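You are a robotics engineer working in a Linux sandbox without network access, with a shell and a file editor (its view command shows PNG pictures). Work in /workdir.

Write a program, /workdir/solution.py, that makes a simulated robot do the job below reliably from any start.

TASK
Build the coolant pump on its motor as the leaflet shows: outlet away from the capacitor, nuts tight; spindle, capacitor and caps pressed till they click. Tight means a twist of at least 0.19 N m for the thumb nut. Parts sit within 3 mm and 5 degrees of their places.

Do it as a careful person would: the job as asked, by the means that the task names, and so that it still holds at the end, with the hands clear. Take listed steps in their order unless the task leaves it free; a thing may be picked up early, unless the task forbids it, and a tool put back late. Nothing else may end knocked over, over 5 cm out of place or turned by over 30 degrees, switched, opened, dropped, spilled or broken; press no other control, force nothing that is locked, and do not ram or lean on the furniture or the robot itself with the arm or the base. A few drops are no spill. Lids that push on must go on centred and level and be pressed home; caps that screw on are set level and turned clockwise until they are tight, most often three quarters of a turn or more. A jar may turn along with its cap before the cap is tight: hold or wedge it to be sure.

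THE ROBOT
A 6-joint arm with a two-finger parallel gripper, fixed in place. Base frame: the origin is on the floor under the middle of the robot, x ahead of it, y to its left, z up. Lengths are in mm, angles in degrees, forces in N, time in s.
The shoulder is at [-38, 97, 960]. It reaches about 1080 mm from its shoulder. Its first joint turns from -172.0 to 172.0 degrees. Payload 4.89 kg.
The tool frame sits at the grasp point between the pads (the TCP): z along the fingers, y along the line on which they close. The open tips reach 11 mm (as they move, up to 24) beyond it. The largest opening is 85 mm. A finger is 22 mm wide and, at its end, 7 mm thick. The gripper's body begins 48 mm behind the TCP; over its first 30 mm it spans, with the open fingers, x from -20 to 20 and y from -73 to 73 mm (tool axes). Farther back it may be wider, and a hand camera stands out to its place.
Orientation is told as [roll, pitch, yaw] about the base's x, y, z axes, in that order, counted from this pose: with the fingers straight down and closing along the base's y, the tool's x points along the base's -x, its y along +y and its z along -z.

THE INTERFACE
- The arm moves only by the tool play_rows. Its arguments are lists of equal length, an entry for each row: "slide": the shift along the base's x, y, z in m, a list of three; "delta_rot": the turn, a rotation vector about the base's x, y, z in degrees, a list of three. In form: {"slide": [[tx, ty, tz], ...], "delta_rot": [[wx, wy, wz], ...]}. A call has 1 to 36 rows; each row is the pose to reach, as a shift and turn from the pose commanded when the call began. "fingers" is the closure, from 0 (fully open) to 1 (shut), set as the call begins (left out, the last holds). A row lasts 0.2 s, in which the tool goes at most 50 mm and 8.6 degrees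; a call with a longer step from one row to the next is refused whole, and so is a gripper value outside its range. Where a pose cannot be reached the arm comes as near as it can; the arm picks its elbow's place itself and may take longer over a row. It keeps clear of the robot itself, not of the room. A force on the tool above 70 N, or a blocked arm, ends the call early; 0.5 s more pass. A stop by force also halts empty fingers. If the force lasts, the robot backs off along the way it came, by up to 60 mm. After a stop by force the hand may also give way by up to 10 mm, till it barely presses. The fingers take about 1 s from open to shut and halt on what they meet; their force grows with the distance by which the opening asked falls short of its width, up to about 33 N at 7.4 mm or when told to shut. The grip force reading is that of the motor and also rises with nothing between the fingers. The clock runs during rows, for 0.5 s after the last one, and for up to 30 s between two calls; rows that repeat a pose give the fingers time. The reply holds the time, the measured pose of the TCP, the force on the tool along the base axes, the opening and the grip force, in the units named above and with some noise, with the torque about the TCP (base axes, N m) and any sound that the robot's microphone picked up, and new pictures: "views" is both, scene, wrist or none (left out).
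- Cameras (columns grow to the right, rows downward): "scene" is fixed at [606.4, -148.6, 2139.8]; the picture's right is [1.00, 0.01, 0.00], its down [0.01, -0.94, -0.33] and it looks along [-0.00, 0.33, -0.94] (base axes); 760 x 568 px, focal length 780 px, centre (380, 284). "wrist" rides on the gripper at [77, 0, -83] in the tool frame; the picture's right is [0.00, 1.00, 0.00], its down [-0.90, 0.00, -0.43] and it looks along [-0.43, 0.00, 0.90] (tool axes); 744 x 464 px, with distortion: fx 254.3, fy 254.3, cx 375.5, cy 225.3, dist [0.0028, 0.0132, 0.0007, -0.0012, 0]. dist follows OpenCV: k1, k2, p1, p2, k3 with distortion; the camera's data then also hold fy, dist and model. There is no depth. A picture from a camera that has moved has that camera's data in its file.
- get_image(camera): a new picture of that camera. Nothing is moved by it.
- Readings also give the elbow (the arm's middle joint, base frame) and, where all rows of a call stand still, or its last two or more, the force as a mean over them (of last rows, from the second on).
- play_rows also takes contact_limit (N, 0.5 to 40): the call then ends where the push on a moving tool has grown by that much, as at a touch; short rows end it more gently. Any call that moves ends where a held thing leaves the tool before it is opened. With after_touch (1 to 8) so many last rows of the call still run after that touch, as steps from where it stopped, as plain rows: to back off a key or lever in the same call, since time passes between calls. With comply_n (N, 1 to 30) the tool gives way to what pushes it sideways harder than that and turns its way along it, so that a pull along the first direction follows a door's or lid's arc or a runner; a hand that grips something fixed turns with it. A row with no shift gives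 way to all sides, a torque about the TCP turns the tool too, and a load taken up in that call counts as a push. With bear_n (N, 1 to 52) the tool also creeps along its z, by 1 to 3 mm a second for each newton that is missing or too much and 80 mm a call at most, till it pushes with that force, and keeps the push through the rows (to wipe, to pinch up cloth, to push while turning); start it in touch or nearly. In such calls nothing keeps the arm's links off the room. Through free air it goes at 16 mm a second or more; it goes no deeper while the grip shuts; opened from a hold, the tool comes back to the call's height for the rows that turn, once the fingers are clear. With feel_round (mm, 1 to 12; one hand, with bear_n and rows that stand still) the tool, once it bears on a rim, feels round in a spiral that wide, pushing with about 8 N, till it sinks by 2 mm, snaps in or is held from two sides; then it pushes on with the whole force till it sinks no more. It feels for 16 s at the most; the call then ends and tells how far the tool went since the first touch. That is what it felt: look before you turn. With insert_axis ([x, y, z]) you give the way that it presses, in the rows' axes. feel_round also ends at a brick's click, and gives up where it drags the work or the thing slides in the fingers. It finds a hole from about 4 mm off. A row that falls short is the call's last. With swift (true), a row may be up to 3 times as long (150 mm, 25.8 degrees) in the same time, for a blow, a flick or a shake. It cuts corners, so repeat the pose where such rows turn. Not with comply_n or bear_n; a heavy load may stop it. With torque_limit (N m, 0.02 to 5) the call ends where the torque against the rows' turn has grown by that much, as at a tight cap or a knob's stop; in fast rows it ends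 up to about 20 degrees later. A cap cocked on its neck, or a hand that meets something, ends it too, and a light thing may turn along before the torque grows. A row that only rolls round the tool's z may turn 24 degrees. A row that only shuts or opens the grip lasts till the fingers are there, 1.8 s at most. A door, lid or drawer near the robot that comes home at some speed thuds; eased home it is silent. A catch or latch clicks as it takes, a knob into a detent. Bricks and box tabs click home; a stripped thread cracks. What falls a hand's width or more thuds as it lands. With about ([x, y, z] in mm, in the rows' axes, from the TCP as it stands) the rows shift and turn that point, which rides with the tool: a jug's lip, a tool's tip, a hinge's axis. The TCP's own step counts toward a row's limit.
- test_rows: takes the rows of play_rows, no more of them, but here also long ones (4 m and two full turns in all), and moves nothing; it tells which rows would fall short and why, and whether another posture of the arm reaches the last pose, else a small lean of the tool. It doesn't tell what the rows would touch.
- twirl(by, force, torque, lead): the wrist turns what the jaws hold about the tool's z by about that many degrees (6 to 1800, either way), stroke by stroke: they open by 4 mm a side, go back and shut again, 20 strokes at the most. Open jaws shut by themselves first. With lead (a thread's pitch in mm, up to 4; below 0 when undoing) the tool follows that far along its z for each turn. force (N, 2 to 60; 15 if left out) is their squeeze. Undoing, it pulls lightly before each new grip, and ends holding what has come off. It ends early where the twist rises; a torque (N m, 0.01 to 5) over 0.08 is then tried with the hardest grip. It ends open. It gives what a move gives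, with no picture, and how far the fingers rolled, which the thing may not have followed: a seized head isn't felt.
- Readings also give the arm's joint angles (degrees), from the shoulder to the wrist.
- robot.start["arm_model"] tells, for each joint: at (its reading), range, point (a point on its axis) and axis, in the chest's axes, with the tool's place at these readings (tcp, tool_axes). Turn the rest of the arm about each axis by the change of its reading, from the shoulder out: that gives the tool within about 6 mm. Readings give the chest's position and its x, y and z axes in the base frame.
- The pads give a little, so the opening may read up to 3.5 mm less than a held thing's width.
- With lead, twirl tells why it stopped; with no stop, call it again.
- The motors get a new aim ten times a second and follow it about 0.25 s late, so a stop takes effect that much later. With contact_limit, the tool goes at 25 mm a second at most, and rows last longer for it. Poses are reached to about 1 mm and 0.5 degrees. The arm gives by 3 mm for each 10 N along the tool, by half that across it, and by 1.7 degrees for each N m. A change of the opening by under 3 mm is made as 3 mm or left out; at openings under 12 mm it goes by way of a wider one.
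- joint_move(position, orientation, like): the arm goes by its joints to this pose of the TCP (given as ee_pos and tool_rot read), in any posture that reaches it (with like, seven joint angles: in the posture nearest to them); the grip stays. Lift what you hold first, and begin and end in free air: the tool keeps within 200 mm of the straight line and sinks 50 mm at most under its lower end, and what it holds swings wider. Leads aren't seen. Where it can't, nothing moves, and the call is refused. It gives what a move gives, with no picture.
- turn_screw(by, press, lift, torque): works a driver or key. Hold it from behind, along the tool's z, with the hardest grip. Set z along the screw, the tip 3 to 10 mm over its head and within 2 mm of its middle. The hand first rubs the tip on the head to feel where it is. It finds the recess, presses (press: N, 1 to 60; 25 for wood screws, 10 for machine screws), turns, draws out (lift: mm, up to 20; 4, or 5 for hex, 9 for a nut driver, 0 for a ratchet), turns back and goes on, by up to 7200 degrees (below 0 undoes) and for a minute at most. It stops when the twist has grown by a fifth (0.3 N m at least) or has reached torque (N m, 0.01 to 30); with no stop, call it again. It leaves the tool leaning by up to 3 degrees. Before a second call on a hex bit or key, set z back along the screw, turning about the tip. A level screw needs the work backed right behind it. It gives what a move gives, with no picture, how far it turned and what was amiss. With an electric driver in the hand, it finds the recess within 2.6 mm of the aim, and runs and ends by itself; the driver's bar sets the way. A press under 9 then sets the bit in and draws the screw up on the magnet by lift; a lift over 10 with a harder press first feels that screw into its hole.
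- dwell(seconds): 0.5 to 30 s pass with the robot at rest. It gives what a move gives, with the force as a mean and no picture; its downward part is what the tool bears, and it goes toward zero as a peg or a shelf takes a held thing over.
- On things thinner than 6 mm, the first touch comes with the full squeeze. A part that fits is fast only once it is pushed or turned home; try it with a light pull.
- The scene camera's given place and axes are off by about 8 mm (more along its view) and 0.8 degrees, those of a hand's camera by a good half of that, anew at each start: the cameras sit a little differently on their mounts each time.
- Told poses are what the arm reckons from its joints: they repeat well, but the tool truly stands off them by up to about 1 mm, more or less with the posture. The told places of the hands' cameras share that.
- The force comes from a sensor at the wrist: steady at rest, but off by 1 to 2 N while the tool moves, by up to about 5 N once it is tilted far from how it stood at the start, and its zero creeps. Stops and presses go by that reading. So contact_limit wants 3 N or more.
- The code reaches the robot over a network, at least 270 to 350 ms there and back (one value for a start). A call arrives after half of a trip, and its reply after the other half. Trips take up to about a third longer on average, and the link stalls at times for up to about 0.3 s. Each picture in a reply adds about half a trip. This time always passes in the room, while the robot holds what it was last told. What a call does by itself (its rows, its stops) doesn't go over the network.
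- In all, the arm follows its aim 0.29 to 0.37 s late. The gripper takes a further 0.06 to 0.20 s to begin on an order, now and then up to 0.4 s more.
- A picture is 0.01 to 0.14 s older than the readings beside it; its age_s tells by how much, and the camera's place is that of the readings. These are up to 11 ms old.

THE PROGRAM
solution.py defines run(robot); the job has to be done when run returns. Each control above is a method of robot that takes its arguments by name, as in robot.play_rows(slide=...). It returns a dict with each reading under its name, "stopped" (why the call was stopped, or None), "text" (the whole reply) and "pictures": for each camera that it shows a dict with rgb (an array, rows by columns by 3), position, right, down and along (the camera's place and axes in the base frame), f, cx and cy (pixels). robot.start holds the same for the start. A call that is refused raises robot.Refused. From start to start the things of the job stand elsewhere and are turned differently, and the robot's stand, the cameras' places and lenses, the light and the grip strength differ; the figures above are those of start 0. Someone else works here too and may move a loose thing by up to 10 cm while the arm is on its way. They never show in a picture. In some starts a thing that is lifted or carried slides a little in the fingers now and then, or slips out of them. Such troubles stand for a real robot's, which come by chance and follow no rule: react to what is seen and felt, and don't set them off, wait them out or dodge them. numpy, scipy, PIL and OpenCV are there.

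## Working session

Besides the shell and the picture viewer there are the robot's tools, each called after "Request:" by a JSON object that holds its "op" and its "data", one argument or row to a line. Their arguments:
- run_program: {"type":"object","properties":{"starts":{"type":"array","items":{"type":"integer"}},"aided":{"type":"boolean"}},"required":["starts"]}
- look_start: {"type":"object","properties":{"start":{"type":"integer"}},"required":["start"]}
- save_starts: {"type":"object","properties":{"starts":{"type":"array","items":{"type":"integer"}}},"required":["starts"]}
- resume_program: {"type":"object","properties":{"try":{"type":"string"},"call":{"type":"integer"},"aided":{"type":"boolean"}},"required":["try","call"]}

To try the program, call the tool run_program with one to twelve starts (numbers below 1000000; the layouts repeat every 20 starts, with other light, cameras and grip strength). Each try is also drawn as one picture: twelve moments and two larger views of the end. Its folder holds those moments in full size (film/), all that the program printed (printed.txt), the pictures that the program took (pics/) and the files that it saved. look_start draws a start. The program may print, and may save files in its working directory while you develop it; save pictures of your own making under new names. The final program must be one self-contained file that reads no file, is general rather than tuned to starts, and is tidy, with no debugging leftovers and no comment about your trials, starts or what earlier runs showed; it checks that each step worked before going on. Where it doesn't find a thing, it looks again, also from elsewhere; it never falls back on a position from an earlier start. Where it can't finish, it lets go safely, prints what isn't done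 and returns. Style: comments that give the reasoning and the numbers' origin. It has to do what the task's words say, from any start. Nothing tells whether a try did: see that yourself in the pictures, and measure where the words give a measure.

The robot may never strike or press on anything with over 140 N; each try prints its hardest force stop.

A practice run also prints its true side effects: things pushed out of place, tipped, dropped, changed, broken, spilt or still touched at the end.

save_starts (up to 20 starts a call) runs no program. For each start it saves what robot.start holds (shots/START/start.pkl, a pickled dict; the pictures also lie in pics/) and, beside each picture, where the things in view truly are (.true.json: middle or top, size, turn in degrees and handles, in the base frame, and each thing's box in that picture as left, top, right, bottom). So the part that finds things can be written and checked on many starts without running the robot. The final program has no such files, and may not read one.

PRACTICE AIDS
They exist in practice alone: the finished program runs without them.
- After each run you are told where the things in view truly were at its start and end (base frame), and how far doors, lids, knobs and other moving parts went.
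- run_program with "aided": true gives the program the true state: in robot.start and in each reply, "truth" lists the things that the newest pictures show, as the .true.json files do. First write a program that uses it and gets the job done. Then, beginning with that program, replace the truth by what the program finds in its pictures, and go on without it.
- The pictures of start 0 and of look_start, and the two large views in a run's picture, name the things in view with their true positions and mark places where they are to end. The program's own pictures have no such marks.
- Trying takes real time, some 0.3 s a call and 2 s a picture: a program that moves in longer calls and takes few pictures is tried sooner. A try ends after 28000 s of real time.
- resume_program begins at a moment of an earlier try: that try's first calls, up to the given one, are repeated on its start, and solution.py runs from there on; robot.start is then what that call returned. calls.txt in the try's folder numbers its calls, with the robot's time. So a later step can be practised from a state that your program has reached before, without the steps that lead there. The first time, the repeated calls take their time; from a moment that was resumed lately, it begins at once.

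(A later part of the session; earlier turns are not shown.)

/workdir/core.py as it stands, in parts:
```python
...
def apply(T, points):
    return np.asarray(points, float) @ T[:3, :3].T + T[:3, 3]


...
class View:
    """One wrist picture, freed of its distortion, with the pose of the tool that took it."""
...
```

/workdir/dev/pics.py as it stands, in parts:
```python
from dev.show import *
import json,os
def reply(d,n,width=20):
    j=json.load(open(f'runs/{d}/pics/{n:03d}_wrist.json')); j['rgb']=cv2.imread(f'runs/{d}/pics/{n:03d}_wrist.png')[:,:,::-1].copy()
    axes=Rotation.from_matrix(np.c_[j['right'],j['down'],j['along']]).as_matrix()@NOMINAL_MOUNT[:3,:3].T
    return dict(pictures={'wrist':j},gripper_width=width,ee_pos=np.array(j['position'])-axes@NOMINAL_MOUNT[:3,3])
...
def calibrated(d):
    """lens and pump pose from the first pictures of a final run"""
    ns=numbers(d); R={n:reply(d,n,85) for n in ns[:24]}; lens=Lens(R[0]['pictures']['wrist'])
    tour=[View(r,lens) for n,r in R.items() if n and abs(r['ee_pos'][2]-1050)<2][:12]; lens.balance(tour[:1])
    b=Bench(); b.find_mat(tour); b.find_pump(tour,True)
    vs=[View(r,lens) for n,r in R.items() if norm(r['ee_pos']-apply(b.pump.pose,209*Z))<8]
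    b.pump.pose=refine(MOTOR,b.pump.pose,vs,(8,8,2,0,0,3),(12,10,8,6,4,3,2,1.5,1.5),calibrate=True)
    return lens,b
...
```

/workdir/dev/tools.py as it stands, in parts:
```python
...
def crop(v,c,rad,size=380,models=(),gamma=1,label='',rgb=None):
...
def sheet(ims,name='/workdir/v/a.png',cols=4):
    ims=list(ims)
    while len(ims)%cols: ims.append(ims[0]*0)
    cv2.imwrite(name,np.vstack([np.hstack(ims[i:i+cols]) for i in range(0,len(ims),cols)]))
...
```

View /workdir/v/b.png

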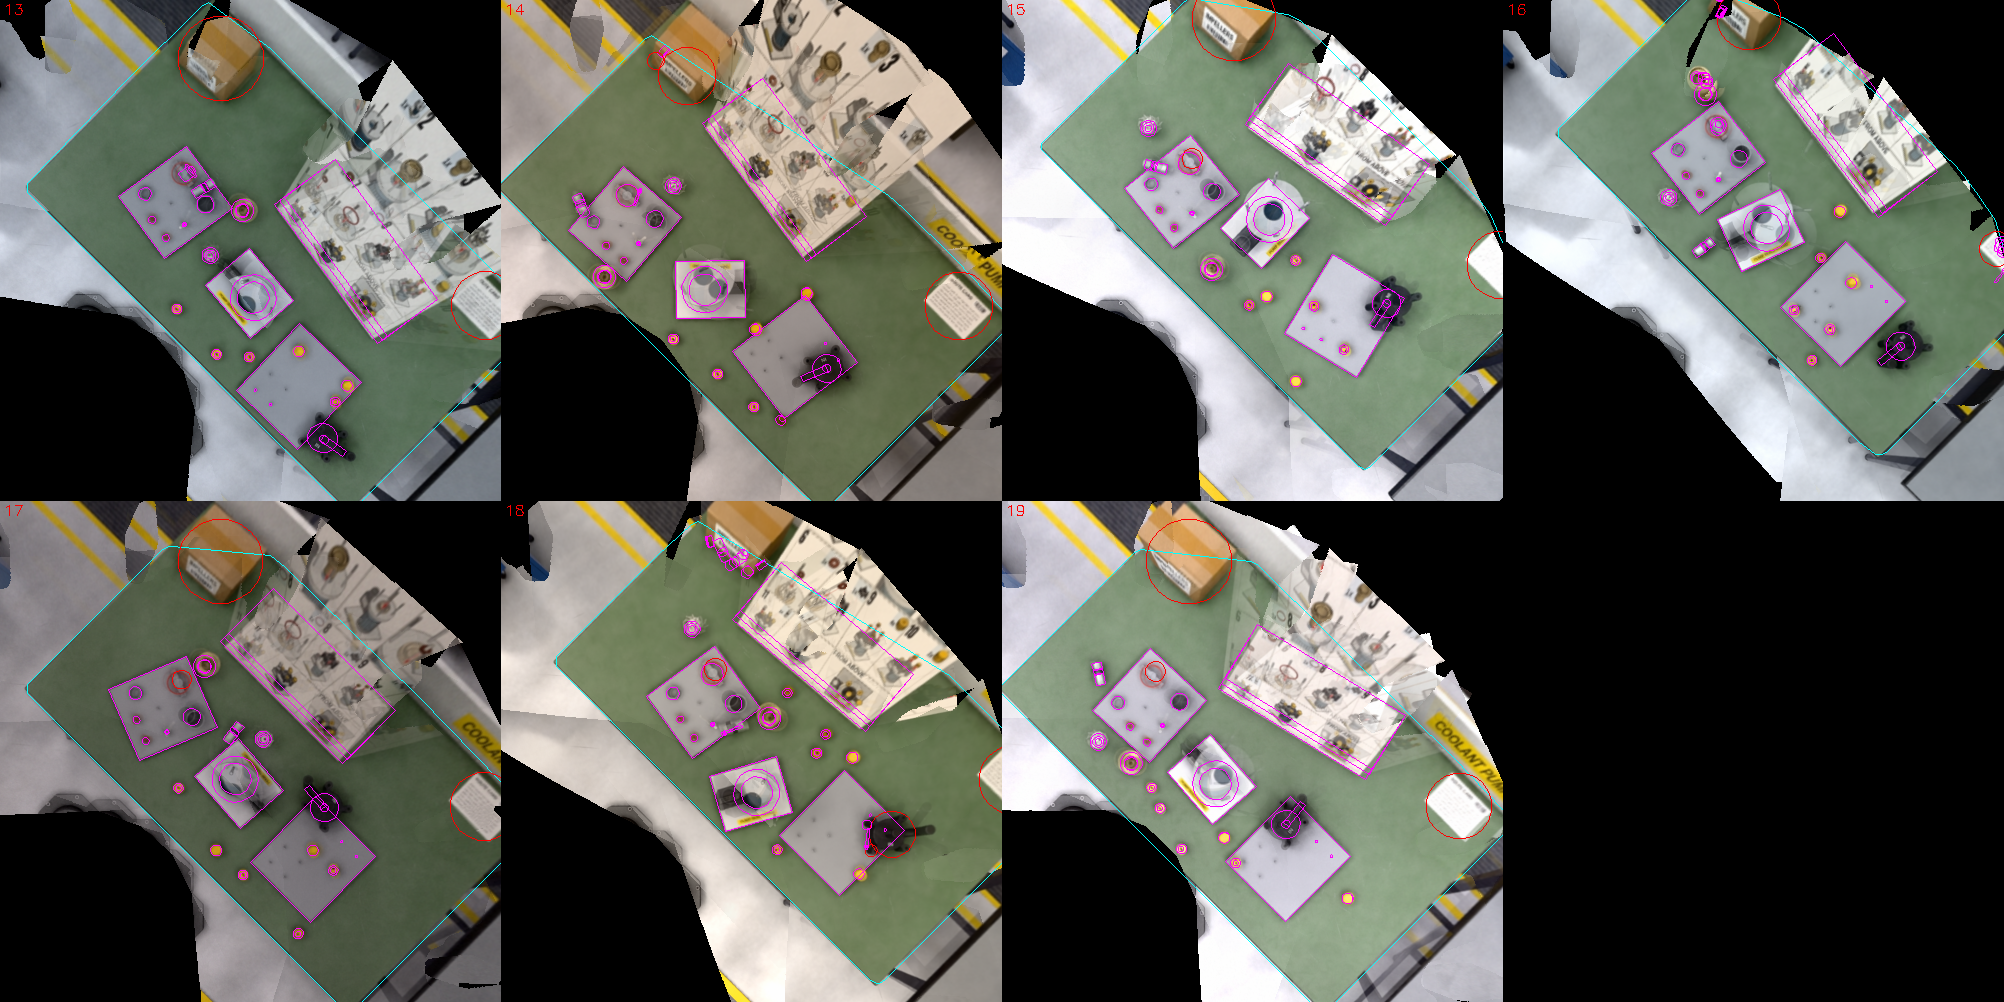

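View /workdir/v/a.png

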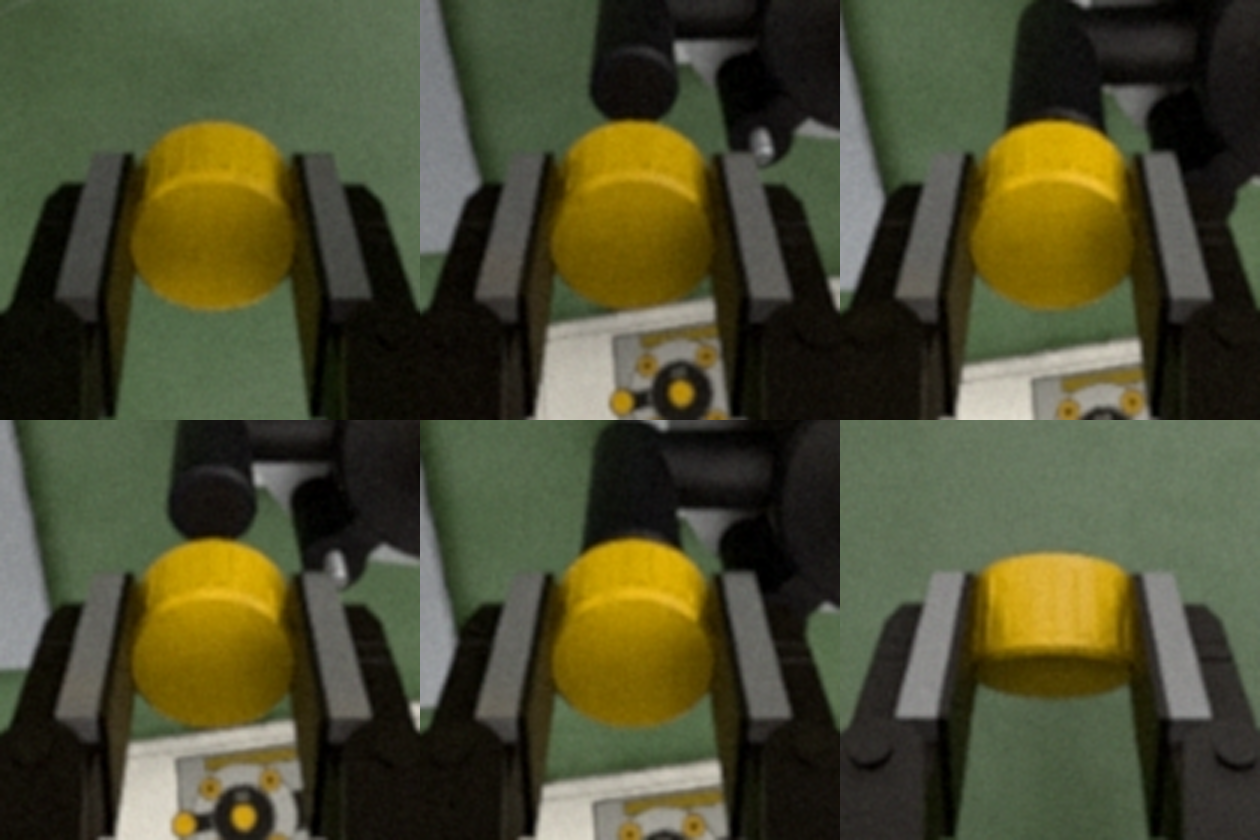

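```bash
cd /workdir && cat build.py && sed -i 's/^import json,os$/import json,os,core\ncore.log=lambda *a:None/' dev/pics.py && python3 -m dev.pics 040_start141 125 222 "(0,0,120)" 50 && cp v/a.png v/b.png && python3 -m dev.pics 040_start141 335 400 "(0,0,130)" 60
```

```text
import glob,sys,re
s=''.join(open(f).read() for f in sorted(glob.glob('/workdir/src/*.py')))
open('/workdir/core.py','w').write(s)
if len(sys.argv)>1:
    if sys.argv[1]=='final':
        s=re.sub(r'(?m)^ +log\(.*\n','',s); extra=''
        assert not re.search(r'(?<![.\w])log\(',s) and max(map(len,s.splitlines()))<=120
    else: extra=open(sys.argv[1]).read()
    open('/workdir/solution.py','w').write((s+extra).rstrip()+'\n'); compile(s+extra,'solution.py','exec')
```

View /workdir/v/b.png

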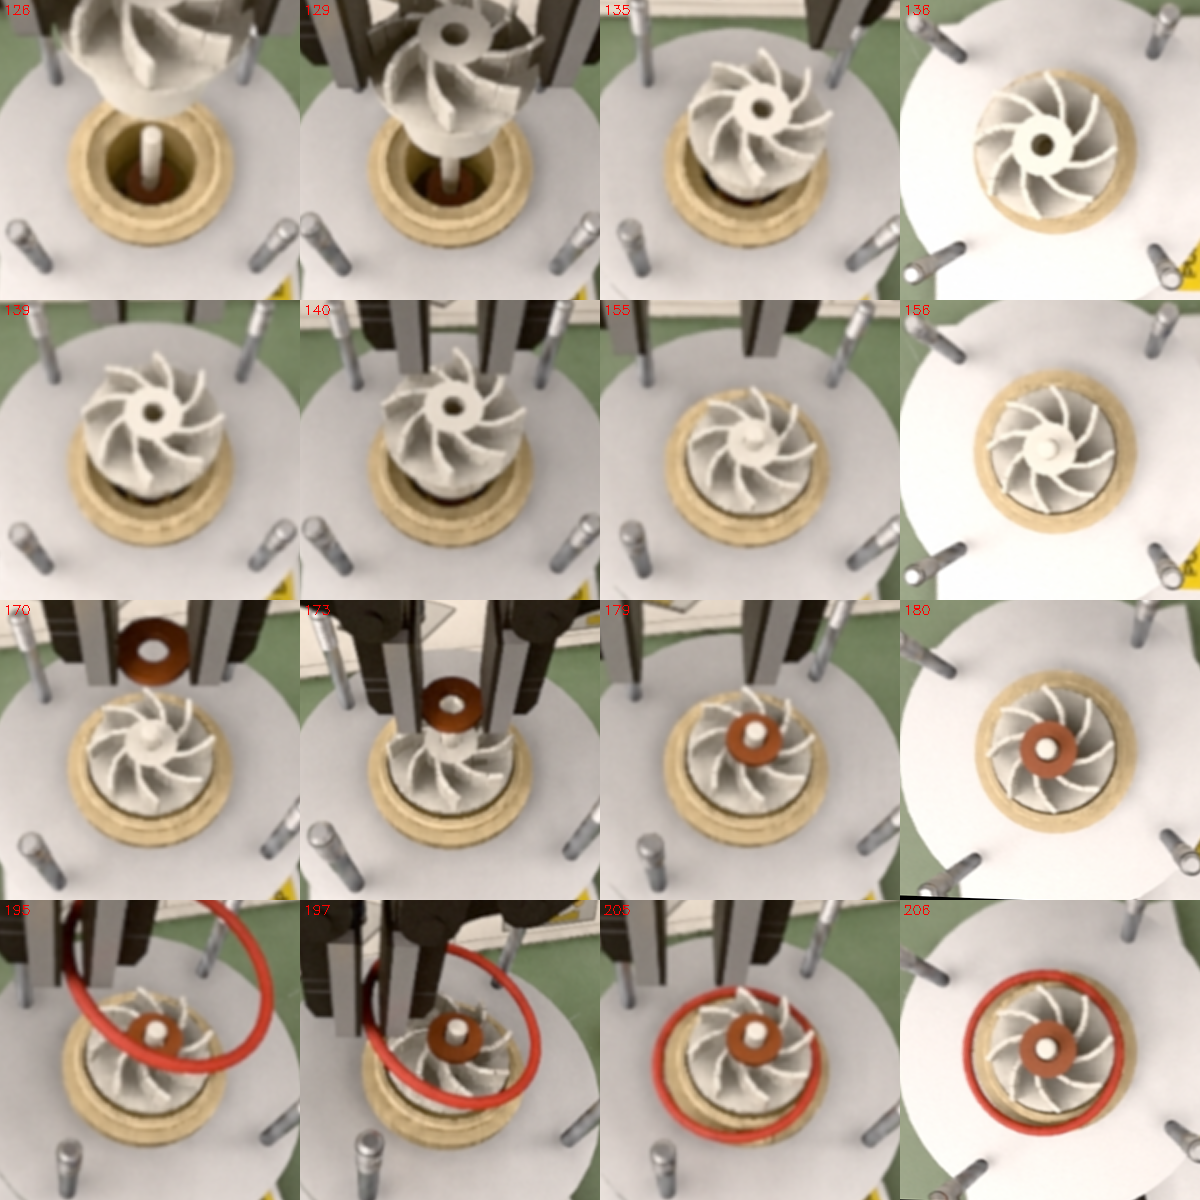

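View /workdir/v/a.png

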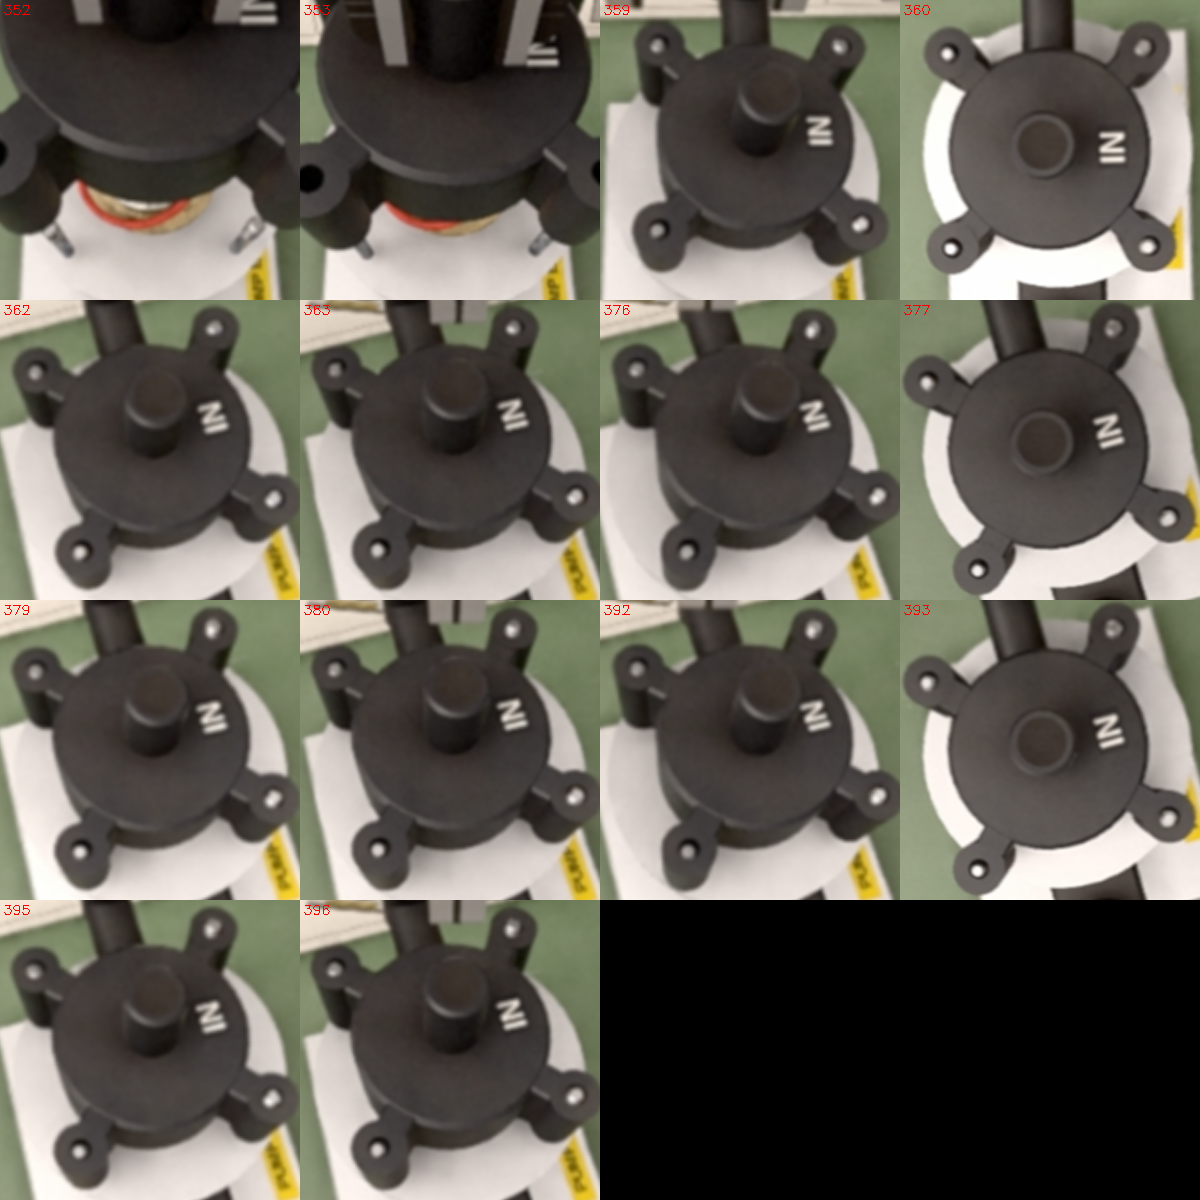

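```bash
cd /workdir && cat > dev/t72.py <<'EOF'
from dev.pics import *
d='040_start141'
lens,b=calibrated(d)
c=apply(b.pump.pose,(0,0,112)); ims=[]
for n in (188,194,195,197,205,206,219,220):
    v=View(reply(d,n),lens)
    cc=c if n>194 else apply(v.tool,(0,0,20))
    ims.append(crop(v,cc,45 if n>194 else 70,450,label=n,gamma=.9))
sheet(ims)
EOF
python3 -m dev.t72; sed -n 185,225p runs/040_start141/calls.txt | tr '\n' ';'; cat dev/tools.py | head -40
```

```text
import sys,pickle; sys.path.insert(0,'/workdir')
from core import *
def crop(v,c,rad,size=380,models=(),gamma=1,label='',rgb=None):
    d=np.array(c)-v.eye; z=unit(d); x=v.camera[:3,0]; x=-unit(x-z*(z@x)); y=np.cross(z,x)
    k=rad/norm(d)/(size/2); g=(np.arange(size)-size/2)*k
    r=z+g[None,:,None]*x+g[:,None,None]*y
    uv=v.project(v.eye+r*100).astype('f4')
    im=cv2.remap(v.image if rgb is None else rgb,uv[...,0],uv[...,1],cv2.INTER_CUBIC)[:,:,::-1]
    im=(255*(np.clip(im,0,255)/255.)**gamma).astype('u1').copy()
    for solids,T in models:
        P,_=visible_edges(solids,T,v,1.5); W=apply(T,P)-v.eye
        for a,b in zip(W@x/(W@z)/k+size/2,W@y/(W@z)/k+size/2): cv2.circle(im,(int(round(a*8)),int(round(b*8))),8,(255,0,255),-1,cv2.LINE_AA,3)
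    cv2.putText(im,str(label),(3,14),0,.45,(0,0,255),1); return im
def sheet(ims,name='/workdir/v/a.png',cols=4):
    ims=list(ims)
    while len(ims)%cols: ims.append(ims[0]*0)
    cv2.imwrite(name,np.vstack([np.hstack(ims[i:i+cols]) for i in range(0,len(ims),cols)]))
def fitdims(make,dims,T,views,free,posefree=(0,1,2,5),reaches=(6,4,3,2,1.5,1.5,1.5),lens=None,pitch=1.5,verbose=True):
    """offline: fit dims + pose (+mount)"""
    dims=dict(dims)
    for reach in reaches:
        n=len(free)+len(posefree)+(6 if lens else 0); H=np.eye(n)*.05; g=np.zeros(n); tot=[]
        for v in views:
            def pts(dm):
                eye=apply(inverse(T),v.eye); base=make(dims); cur=make(dm); out=[]
                for s0,s1 in zip(base,cur):
                    for a,b in zip(s0.edges(eye,pitch),s1.edges(eye,pitch)): out.append(b if len(a[0])==len(b[0]) else a)
                return np.vstack([p for p,_ in out]),np.vstack([t for _,t in out])
            P,Tn=pts(dims); W=apply(T,P); keep=v.shows(W)&~hidden_by(make(dims),T,W,v.eye)
            if keep.sum()<5: continue
            uv=v.project(W[keep]); nr=unit(v.project(apply(T,P+.1*Tn)[keep])-uv)[:,::-1]*(1,-1)
            off,st=find_edges(v,uv,nr,reach); J=[];e=1e-3
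            for k in free:
                J.append(((v.project(apply(T,pts({**dims,k:dims[k]+e})[0][keep]))-uv)*nr).sum(1)/e)
            def D(k):
                x=np.zeros(6);x[k]=e; return shift(*x[:3])@turn(x[3:])
            for k in posefree: J.append(((v.project(apply(T@D(k),P[keep]))-uv)*nr).sum(1)/e)
            if lens:
                for k in range(6): J.append(((lens.pixels(apply(inverse(v.camera@D(k)),W[keep]))-uv)*nr).sum(1)/e)
            J=np.array(J).T; w=st/(1+(off/(reach*.4))**2); H+=J.T@(J*w[:,None]); g+=J.T@(w*off); tot.append((np.average(np.abs(off),weights=w+1e-9).round(2),(st*np.exp(-off**2/2)).mean().round(2)))
```

View /workdir/v/a.png

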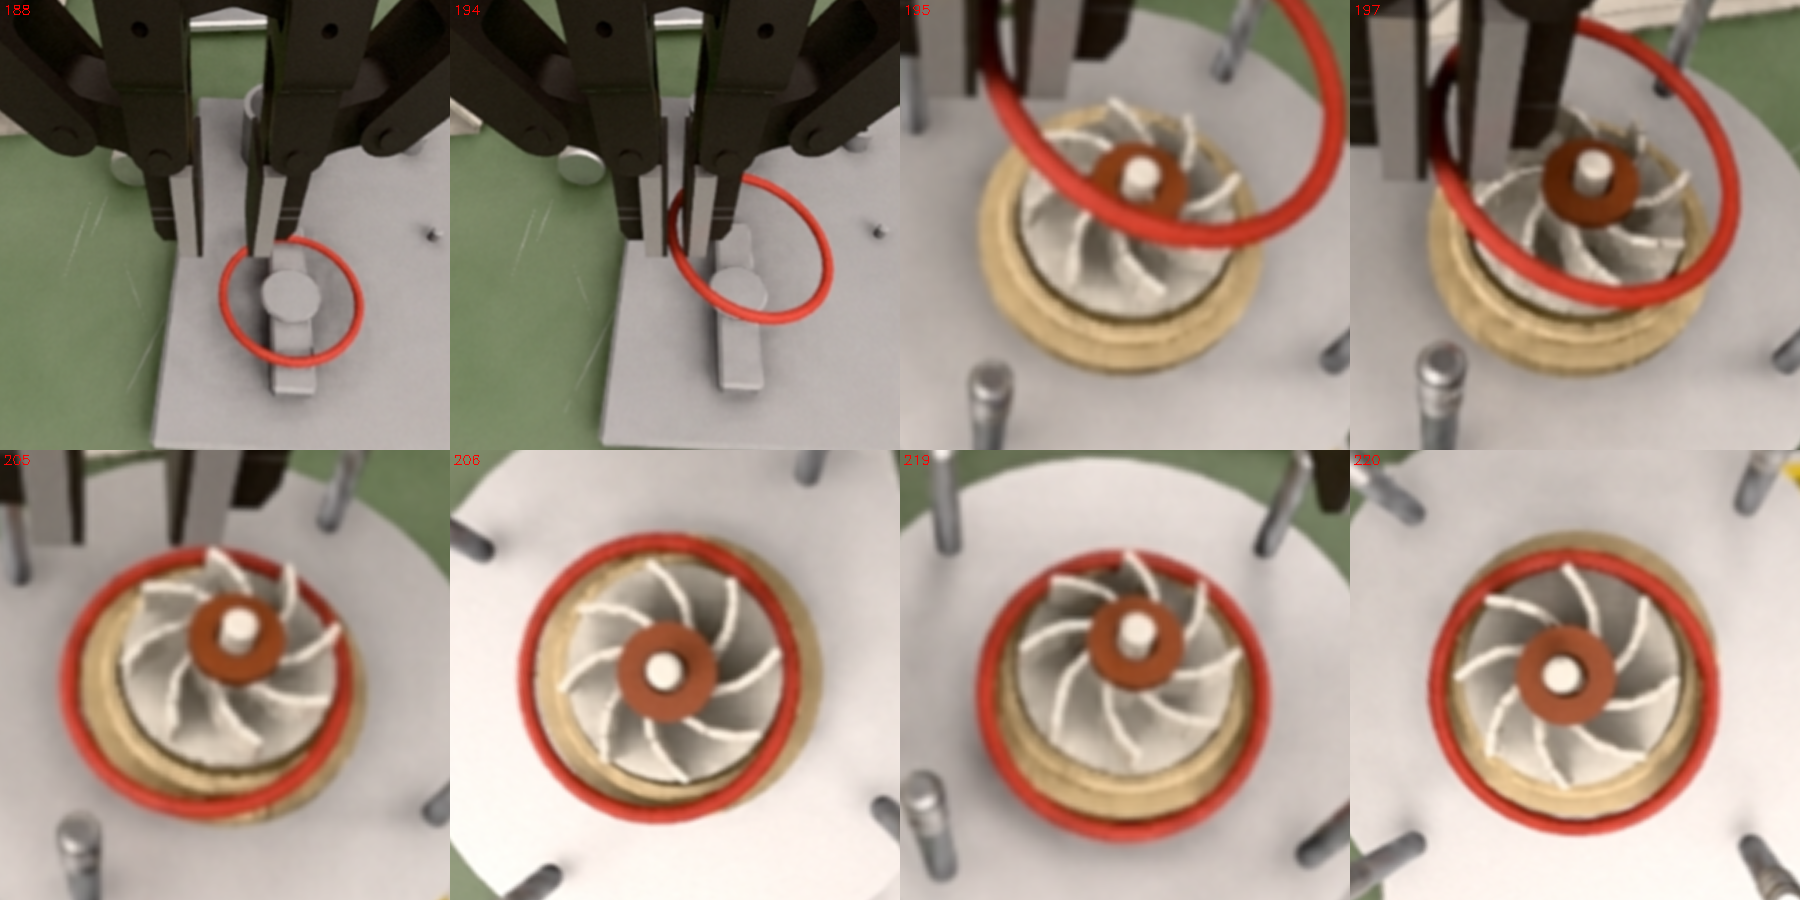

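```bash
cd /workdir && cat dev/job.py dev/show.py dev/lg.sh; ls runs | tr '\n' ' '; bash dev/lg.sh 036_start120 5 6
```

```text
"""dev driver: runs the steps, logs against the truth, pickles the state after each step (state_K.pkl)."""
from dev.rec import *
import glob,os,io,traceback,json
G={}
LOG=[]
def log(*a):
    fm=lambda x:f'{x:.2f}' if isinstance(x,float) else '('+' '.join(map(fm,x))+')' if isinstance(x,tuple) else str(x)
    s=' '.join(map(fm,a))
    f=G.get('fitter'); pre=f"[{G['rec'].n} {f.arm.reply['t']:.0f}] " if f else ''
    if a[0]=='TROUBLE' and 'ValueError' in s: s+=traceback.format_exc()[-700:]
    if a[0]=='slide': G['slide']=a[1]; return
    open('log.txt','a').write(pre+s+'\n')
NAMES={'magnet can':'magnet can','spindle':'ceramic spindle','thrust washer':'thrust washer','impeller':'magnet impeller','seal':'casing seal','casing':'pump casing','thumb nut':'thumb nut','port cap':'port cap','capacitor':'motor capacitor'}
def versus(g,shape,T):
    """estimate minus truth (aided only)"""
    tr=G['rec'].truth
    m=g['apply'](T,shape.middle+((17.5,0,0) if shape.name=='casing' else 0))
    c=[t for t in tr or [] if t['name']==NAMES.get(shape.name)]
    if not c: return f"at {m} lean {g['lean'](T):.0f}"
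    t=min(c,key=lambda t:np.linalg.norm(m-t['centre']))
    return f"at {m} err {m-t['centre']} lean {g['lean'](T):.0f}/{t['tilt']}"
def save(g,f,k):
    class P(pickle.Pickler):
        def persistent_id(s,o):
            if type(o).__name__=='Shape':
                for n,v in g.items():
                    if v is o: return ('g',n)
                return ('new',o.name,[(type(x).__name__,x.__dict__) for x in o.solids],o.colours)
            if type(o).__name__=='Thing': return ('thing',id(o),o.__dict__)
    P(open(f'state_{k}.pkl','wb')).dump(dict(bench=f.bench.__dict__,mount=f.lens.mount,gains=f.lens.gains,k=k,n=G['rec'].n,t=f.arm.reply['t'],pos=f.arm.reply['ee_pos']))
def load(g,path):
    seen={}
    class U(pickle.Unpickler):
        def persistent_load(s,p):
            if p[0]=='g': return g[p[1]]
            if p[0]=='new':
                so=[]
                for n,d in p[2]: x=object.__new__(g[n]); x.__dict__.update(d); so.append(x)
                return g['Shape'](p[1],so,p[3],is_round=False)
            if p[1] not in seen:
                x=g['Thing'](p[2]['shape'],p[2]['pose']); x.__dict__.update(p[2]); seen[p[1]]=x
            return seen[p[1]]
    return U(open(path,'rb')).load()
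def instrument(g,f):
    def wrap(obj,name,after):
        fn=getattr(obj,name)
        def w(*a,**k):
            old=G['rec'].tag; G['rec'].tag=(old+'/'+name)[-60:]
            try: r=fn(*a,**k)
            finally: G['rec'].tag=old
            after(r,*a,**k); return r
        setattr(obj,name,w)
    wrap(f,'survey',lambda r,*a:log('survey',' '.join(f'{p.shape.name[-7:]}{tuple(p.middle[:2].round().astype(int).tolist())}'+('' if p.sure or p.stock else '?') for p in f.bench.parts)))
    wrap(f,'inspect',lambda r,p:log('inspect',p.shape.name,'->',r and f"{r.shape.name} {versus(g,r.shape,r.pose)} sh {r.share:.2f} ev {r.evidence:.0f}"))
    wrap(f,'pick',lambda r,p,gr:log('picked tilt',g['tilt_of'](p.pose@gr),'slant',g['tilt_of'](gr),'width',f.arm.width))
    wrap(f,'set_down',lambda r,t,goal=None:log('set down tilt',t,goal,versus(g,r.shape,r.pose)))
    wrap(f,'recover',lambda r,*a:log('recovered',[(t['name'][-8:],*t['centre'],t['tilt']) for t in G['rec'].seen.values() if t['name']==NAMES[g['STEPS'][G['k']].shape.name]])); wrap(f,'insert',lambda r,*a:None); wrap(f,'drag',lambda r,p:log('dragged',f.arm.force)); wrap(f,'pump_views',lambda r:log('pump views')); wrap(f,'tour',lambda r,*a:log('tour',len(r))); wrap(f,'centre_seal',lambda r:log('centred'))
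    fn=f.check_hold
    def ch(view):
        b=f.grasp; m=f.held.shape.middle
        try: return fn(view)
        finally:
            a=f.held.pose
            log('hold d',g['apply'](a,m)-g['apply'](b,m),round(g['turn_between'](b,a)[1]),'sh',f.held.share,G.get('slide'),'w',f.arm.width,versus(g,f.held.shape,view.tool@a))
            G['holds'].append((G['rec'].n,f.held.shape.name,b,a))
    f.check_hold=ch; G['holds']=[]
    fp=f.bench.follow_pump
    def follow(*a,**k):
        b=f.bench.pump.pose; fp(*a,**k); p=f.bench.pump
        log('pump d',(p.pose-b)[:3,3],g['turn_between'](b,p.pose)[2],'sh',p.share)
    f.bench.follow_pump=follow
def begin(robot,g):
    rec=G['rec']=Rec(robot); f=G['fitter']=g['Fitter'](rec); k=0
    f.bench.wanted=[s.shape for s in g['STEPS']]
    if robot.start['t']>0:
        start=os.getcwd().split('start')[-1]
        for p in sorted(glob.glob(f'/workdir/runs/*_start{start}/state_*.pkl'),reverse=True):
            st=load(g,p)
            if abs(st['t']-robot.start['t'])<1e-3 and np.allclose(st['pos'],robot.start['ee_pos'],atol=.3): break
        else: raise Exception('no state for t=%s'%robot.start['t'])
        f.bench.__dict__.update({a:b for a,b in st['bench'].items() if not callable(b)}); f.lens.mount=st['mount']; f.lens.gains=st['gains']; k=st['k']; rec.n=st['n']; f.built=f.bench.pump.shape; f.calibrated=True
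    return rec,f,k
def drive(robot,g,last=14,force=(),extra=None,drops={},skip=(),drags=()):
    rec,f,k0=begin(robot,g); t=time.time(); k=k0
    instrument(g,f); follow=f.bench.__dict__['follow_pump']
    force=set(force); ins=f.insert
    def insert(step):
        if k in force: force.discard(k); raise g['Trouble']('forced')
        return ins(step)
    f.insert=insert
    play=f.arm.play; drops=dict(drops); rng=np.random.default_rng(int(os.getcwd().split('start')[-1])); picked=[None]
    def dplay(poses,**o):
        if not f.held: picked[0]=f.arm.aim[:3,3]
        if f.held and k in drops and 'fingers' not in o:
            mode,u=drops[k]; st=g['STEPS'][k]; goal=f.place(st,st.entry)[:3,3]
            for j,P in enumerate(poses):
                foot=(P@f.held.pose)[:3,3]; d=np.hypot(*(foot-goal)[:2]); a=P[:3,3]-picked[0]
                if {'rise':a[2]>10+110*u,'carry':np.hypot(*a[:2])>u*d+20,'near':d<25+70*u,'hover':d<5 and foot[2]-goal[2]<8+40*u}[mode]:
                    del drops[k]; log('DROP',mode,foot,'from goal',foot-goal)
                    if j: play(poses[:j])
                    try: play((poses[j:]+poses[-1:]*3)[:3],fingers=1-min(f.arm.width+10,85)/85)
                    except g['Trouble']: pass
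                    f.arm.play=play
                    try: f.arm.set_fingers(f.arm.width); 
                    finally: f.arm.play=dplay
                    raise g['Trouble']('the part slipped out of the fingers')
        return play(poses,**o)
    f.arm.play=dplay
    def checkpoint(k):
        del f.bench.__dict__['follow_pump']; save(g,f,k); f.bench.follow_pump=follow; log('== state',k,'call',rec.n,'real',round(time.time()-t)); pickle.dump(dict(mount=f.lens.mount,gains=f.lens.gains,holds=G['holds']),open('lens.pkl','wb'))
    try:
        for k in range(k0,last):
            if k in skip: continue
            rec.tag=str(k); G['k']=k
            if k in drags:
                try: f.drag(f.find(g['STEPS'][k].shape))
                except g['Trouble'] as e: log('DRAG TROUBLE',repr(e))
            try: f.do(g['STEPS'][k])
            except g['Trouble']:
                if not skip: raise
                print('step',k,'FAILED'); log('FAILED',k); f.stand_clear(); f.expect(g['STEPS'][k],None)
                if k in (0,1,6): break
            checkpoint(k+1)
            if extra: extra(f,k)
        print('all done')
    except Exception as e:
        print('step',k,repr(e)); log(traceback.format_exc()[-900:])
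    finally:
        try: f.stand_clear()
        except Exception as e: log(traceback.format_exc()[-900:])
        print('t',f.arm.reply['t'],'real',round(time.time()-t),'in calls',round(rec.wall),'pics',len(rec.shots))
        rec.save(); pickle.dump(dict(mount=f.lens.mount,gains=f.lens.gains,holds=G['holds']),open('lens.pkl','wb'))
from dev.tools import *
from dev import job
import core,glob
np.set_printoptions(precision=2,suppress=True,linewidth=160)
def openrun(d):
    S=job.shots(d); L=pickle.load(open(f'runs/{d}/lens.pkl','rb'))
    lens=Lens(S[0][2]['pictures']['wrist']); lens.mount=L['mount']; lens.gains=L['gains']
    return {c:r for _,c,r in S},lens,L
def state(d,k):
    st=job.load(vars(core),f'runs/{d}/state_{k}.pkl'); b=Bench(); b.__dict__.update(st['bench']); return b,st
def logged(d,word): return [(int(l[1:].split()[0]),l) for l in open(f'runs/{d}/log.txt') if l[0]=='[' and word in l]
#!/bin/sh
# lg.sh RUN K [K2]: the log of steps K..K2
awk -v a=$2 -v b=${3:-$2} 'BEGIN{k=0} k>=a && k<=b {print} /== state/{k=$5} /== state 9 /{k=11}' runs/$1/log.txt | grep -v "pump d\|tour\|survey \|pump views" | cut -c1-${W:-140}
002_start0 003_start0 004_start5 005_start20 005_start21 005_start22 005_start23 005_start24 005_start25 005_start26 005_start27 005_start28 005_start29 007_start0 008_start0 009_start0 010_start0 011_start0 012_start0 013_start0 014_start0 015_start0 016_start0 017_start0 018_start0 019_start0 020_start0 021_start1 021_start10 021_start2 021_start3 021_start4 021_start5 021_start6 021_start7 021_start8 021_start9 022_start11 022_start12 022_start13 022_start14 022_start15 022_start16 022_start17 022_start18 022_start19 023_start12 024_start0 024_start2 024_start3 024_start5 025_start0 025_start1 025_start2 025_start3 025_start5 025_start7 026_start0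 026_start1 026_start12 026_start14 026_start4 026_start7 026_start8 026_start9 027_start41 027_start42 027_start43 027_start44 027_start45 027_start46 027_start49 027_start50 027_start51 027_start52 027_start55 027_start56 028_start43 029_start47 029_start48 029_start49 029_start53 029_start54 029_start56 029_start57 029_start58 029_start59 029_start60 029_start62 029_start63 030_start47 030_start48 030_start49 030_start53 030_start54 030_start56 030_start57 030_start58 030_start59 030_start60 030_start62 030_start63 031_start64 031_start65 031_start66 031_start67 032_start68 032_start69 032_start70 032_start71 032_start72 032_start73 032_start74 032_start75 033_start100 033_start101 033_start102 033_start103 033_start104 033_start105 033_start106 033_start110 033_start116 033_start117 033_start118 033_start119 035_start104 036_start120 036_start122 036_start123 036_start125 036_start127 036_start128 036_start129 036_start131 036_start132 036_start133 036_start134 036_start135 037_start135 038_start125 039_start131 040_start140 040_start141 040_start142 040_start143 040_start144 040_start145 040_start146 040_start147 040_start148 040_start149 040_start150 040_start151 [181 775] inspect seal -> seal at [370.  645.8 761.1] err [-1.  -0.2 -0.9] lean 0/0 sh 0.70 ev 293
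[188 809] hold d [-1.   0.4  0.4] 0 sh 0.83 0.01 w 5.50 at [371.1 645.4 805.9] err [-0.9  0.4 -1.1] lean 0/0
[188 809] picked tilt -0.00 slant 0.00 width 5.50
[188 809] DROP near [575.6 402.6 916. ] from goal [-18.3  20.3  42.1]
[191 817] TROUBLE Trouble('the part slipped out of the fingers')
[201 851] recovered [('ing seal', 563.0, 419.0, 847.0, 18)]
[203 888] locate [ 0.2  0.1 -2.6] 0.49 0.55 0.00
[207 909] inspect seal -> None
[214 959] inspect seal -> seal at [562.6 419.5 845.8] err [-0.4  0.5 -1.2] lean 17/18 sh 0.82 ev 410
[222 995] hold d [ 0.4 -0.4 -0.5] -1 sh 0.65 0.05 w 3.70 at [560.8 418.2 890.2] err [-0.2  0.2 -1.8] lean 17/18
[222 995] picked tilt 2.07 slant -15.00 width 3.70
[229 1031] set down tilt -3.00 12 at [207.  675.  745.7] err [ -1.    1.  -51.3] lean 12/13
[233 1053] inspect seal -> seal at [206.  674.3 740.2] err [-0.   0.3 -1.8] lean 0/0 sh 0.71 ev 300
[241 1075] TROUBLE Trouble('the part slipped out of the fingers')
[253 1116] recovered [('ing seal', 195.0, 681.0, 742.0, 0)]
[257 1165] inspect seal -> seal at [194.1 680.8 740.8] err [-0.9 -0.2 -1.2] lean 0/0 sh 0.72 ev 308
[264 1184] TROUBLE Trouble('the part slipped out of the fingers')
[276 1226] recovered [('ing seal', 194.0, 680.0, 742.0, 0)]
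[280 1274] inspect seal -> seal at [193.7 680.5 740.4] err [-0.3  0.5 -1.6] lean 0/0 sh 0.68 ev 268
[284 1296] inspect seal -> None
[323 1500] inspect seal -> seal at [193.8 680.4 740.4] err [-0.2  0.4 -1.6] lean 0/0 sh 0.73 ev 322
[331 1528] hold d [-0.2  0.4  0.3] 0 sh 0.81 -0.04 w 5.50 at [193.5 680.  784.4] err [-0.5 -0.  -1.6] lean 0/0
[331 1528] picked tilt 0.00 slant 0.00 width 5.50
[332 1553] hold d [-0.2  0.4  0.3] 0 sh 0.79 -0.04 w 5.50 at [594.  381.4 915.3] err [ 0.   0.4 -1.7] lean 0/0
[334 1557] hold d [-0.2  0.4  0.3] 0 sh 0.82 -0.04 w 5.50 at [594.5 382.4 884.9] err [ 0.5  1.4 -2.1] lean 0/0
[337 1564] lower False 128.03 [ 1.   0.9 -0.6] off [ 0.3 -0.7] False
[338 1565] lower False 127.23 [ 1.   0.6 -0.5] off [ 0.4 -0.4] False
[343 1576] locate [-0.7 -0.3  0.2] 3.19 0.60 0.97
[343 1576] == state 6 call 343 real 2033
[346 1588] inspect casing -> casing at [926.4 165.2 785.5] err [-0.6  1.2 -1.5] lean 0/0 sh 0.69 ev 1304
[353 1614] hold d [-0.1 -0.1 -0.1] 0 sh 0.61 -0.01 w 20.70 at [926.4 165.4 830.1] err [-0.6  1.4 -1.9] lean 0/0
[353 1614] picked tilt 0.00 slant 0.00 width 20.70
[354 1636] hold d [-0.1 -0.  -0.1] 0 sh 0.63 -0.00 w 20.70 at [606.  370.4 968.7] err [-0.   0.4 -1.3] lean 0/0
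[355 1638] hold d [-0.1 -0.  -0.1] 0 sh 0.62 -0.01 w 20.70 at [605.7 370.3 939. ] err [-0.3  0.3 -1. ] lean 0/0
[357 1645] lower False 143.14 [ 1.5  0.7 -1.8] off [-0.4  0.2] False
[358 1651] lower False 103.84 [ 0.4 -0.5  7.9] off [0.1 0.4] False
[362 1660] locate [-0.1  0.1 -0.5] 0.16 0.66 0.83
[366 1677] push -0.42 104.59 0.00 False
[367 1679] push 7.77 104.39 0.00 False
[368 1681] push 15.96 104.39 0.00 False
[369 1682] push 24.29 104.39 0.00 False
[374 1693] locate [0. 0. 0.] 0.00 0.67 0.81
[374 1693] == state 7 call 374 real 2198
```

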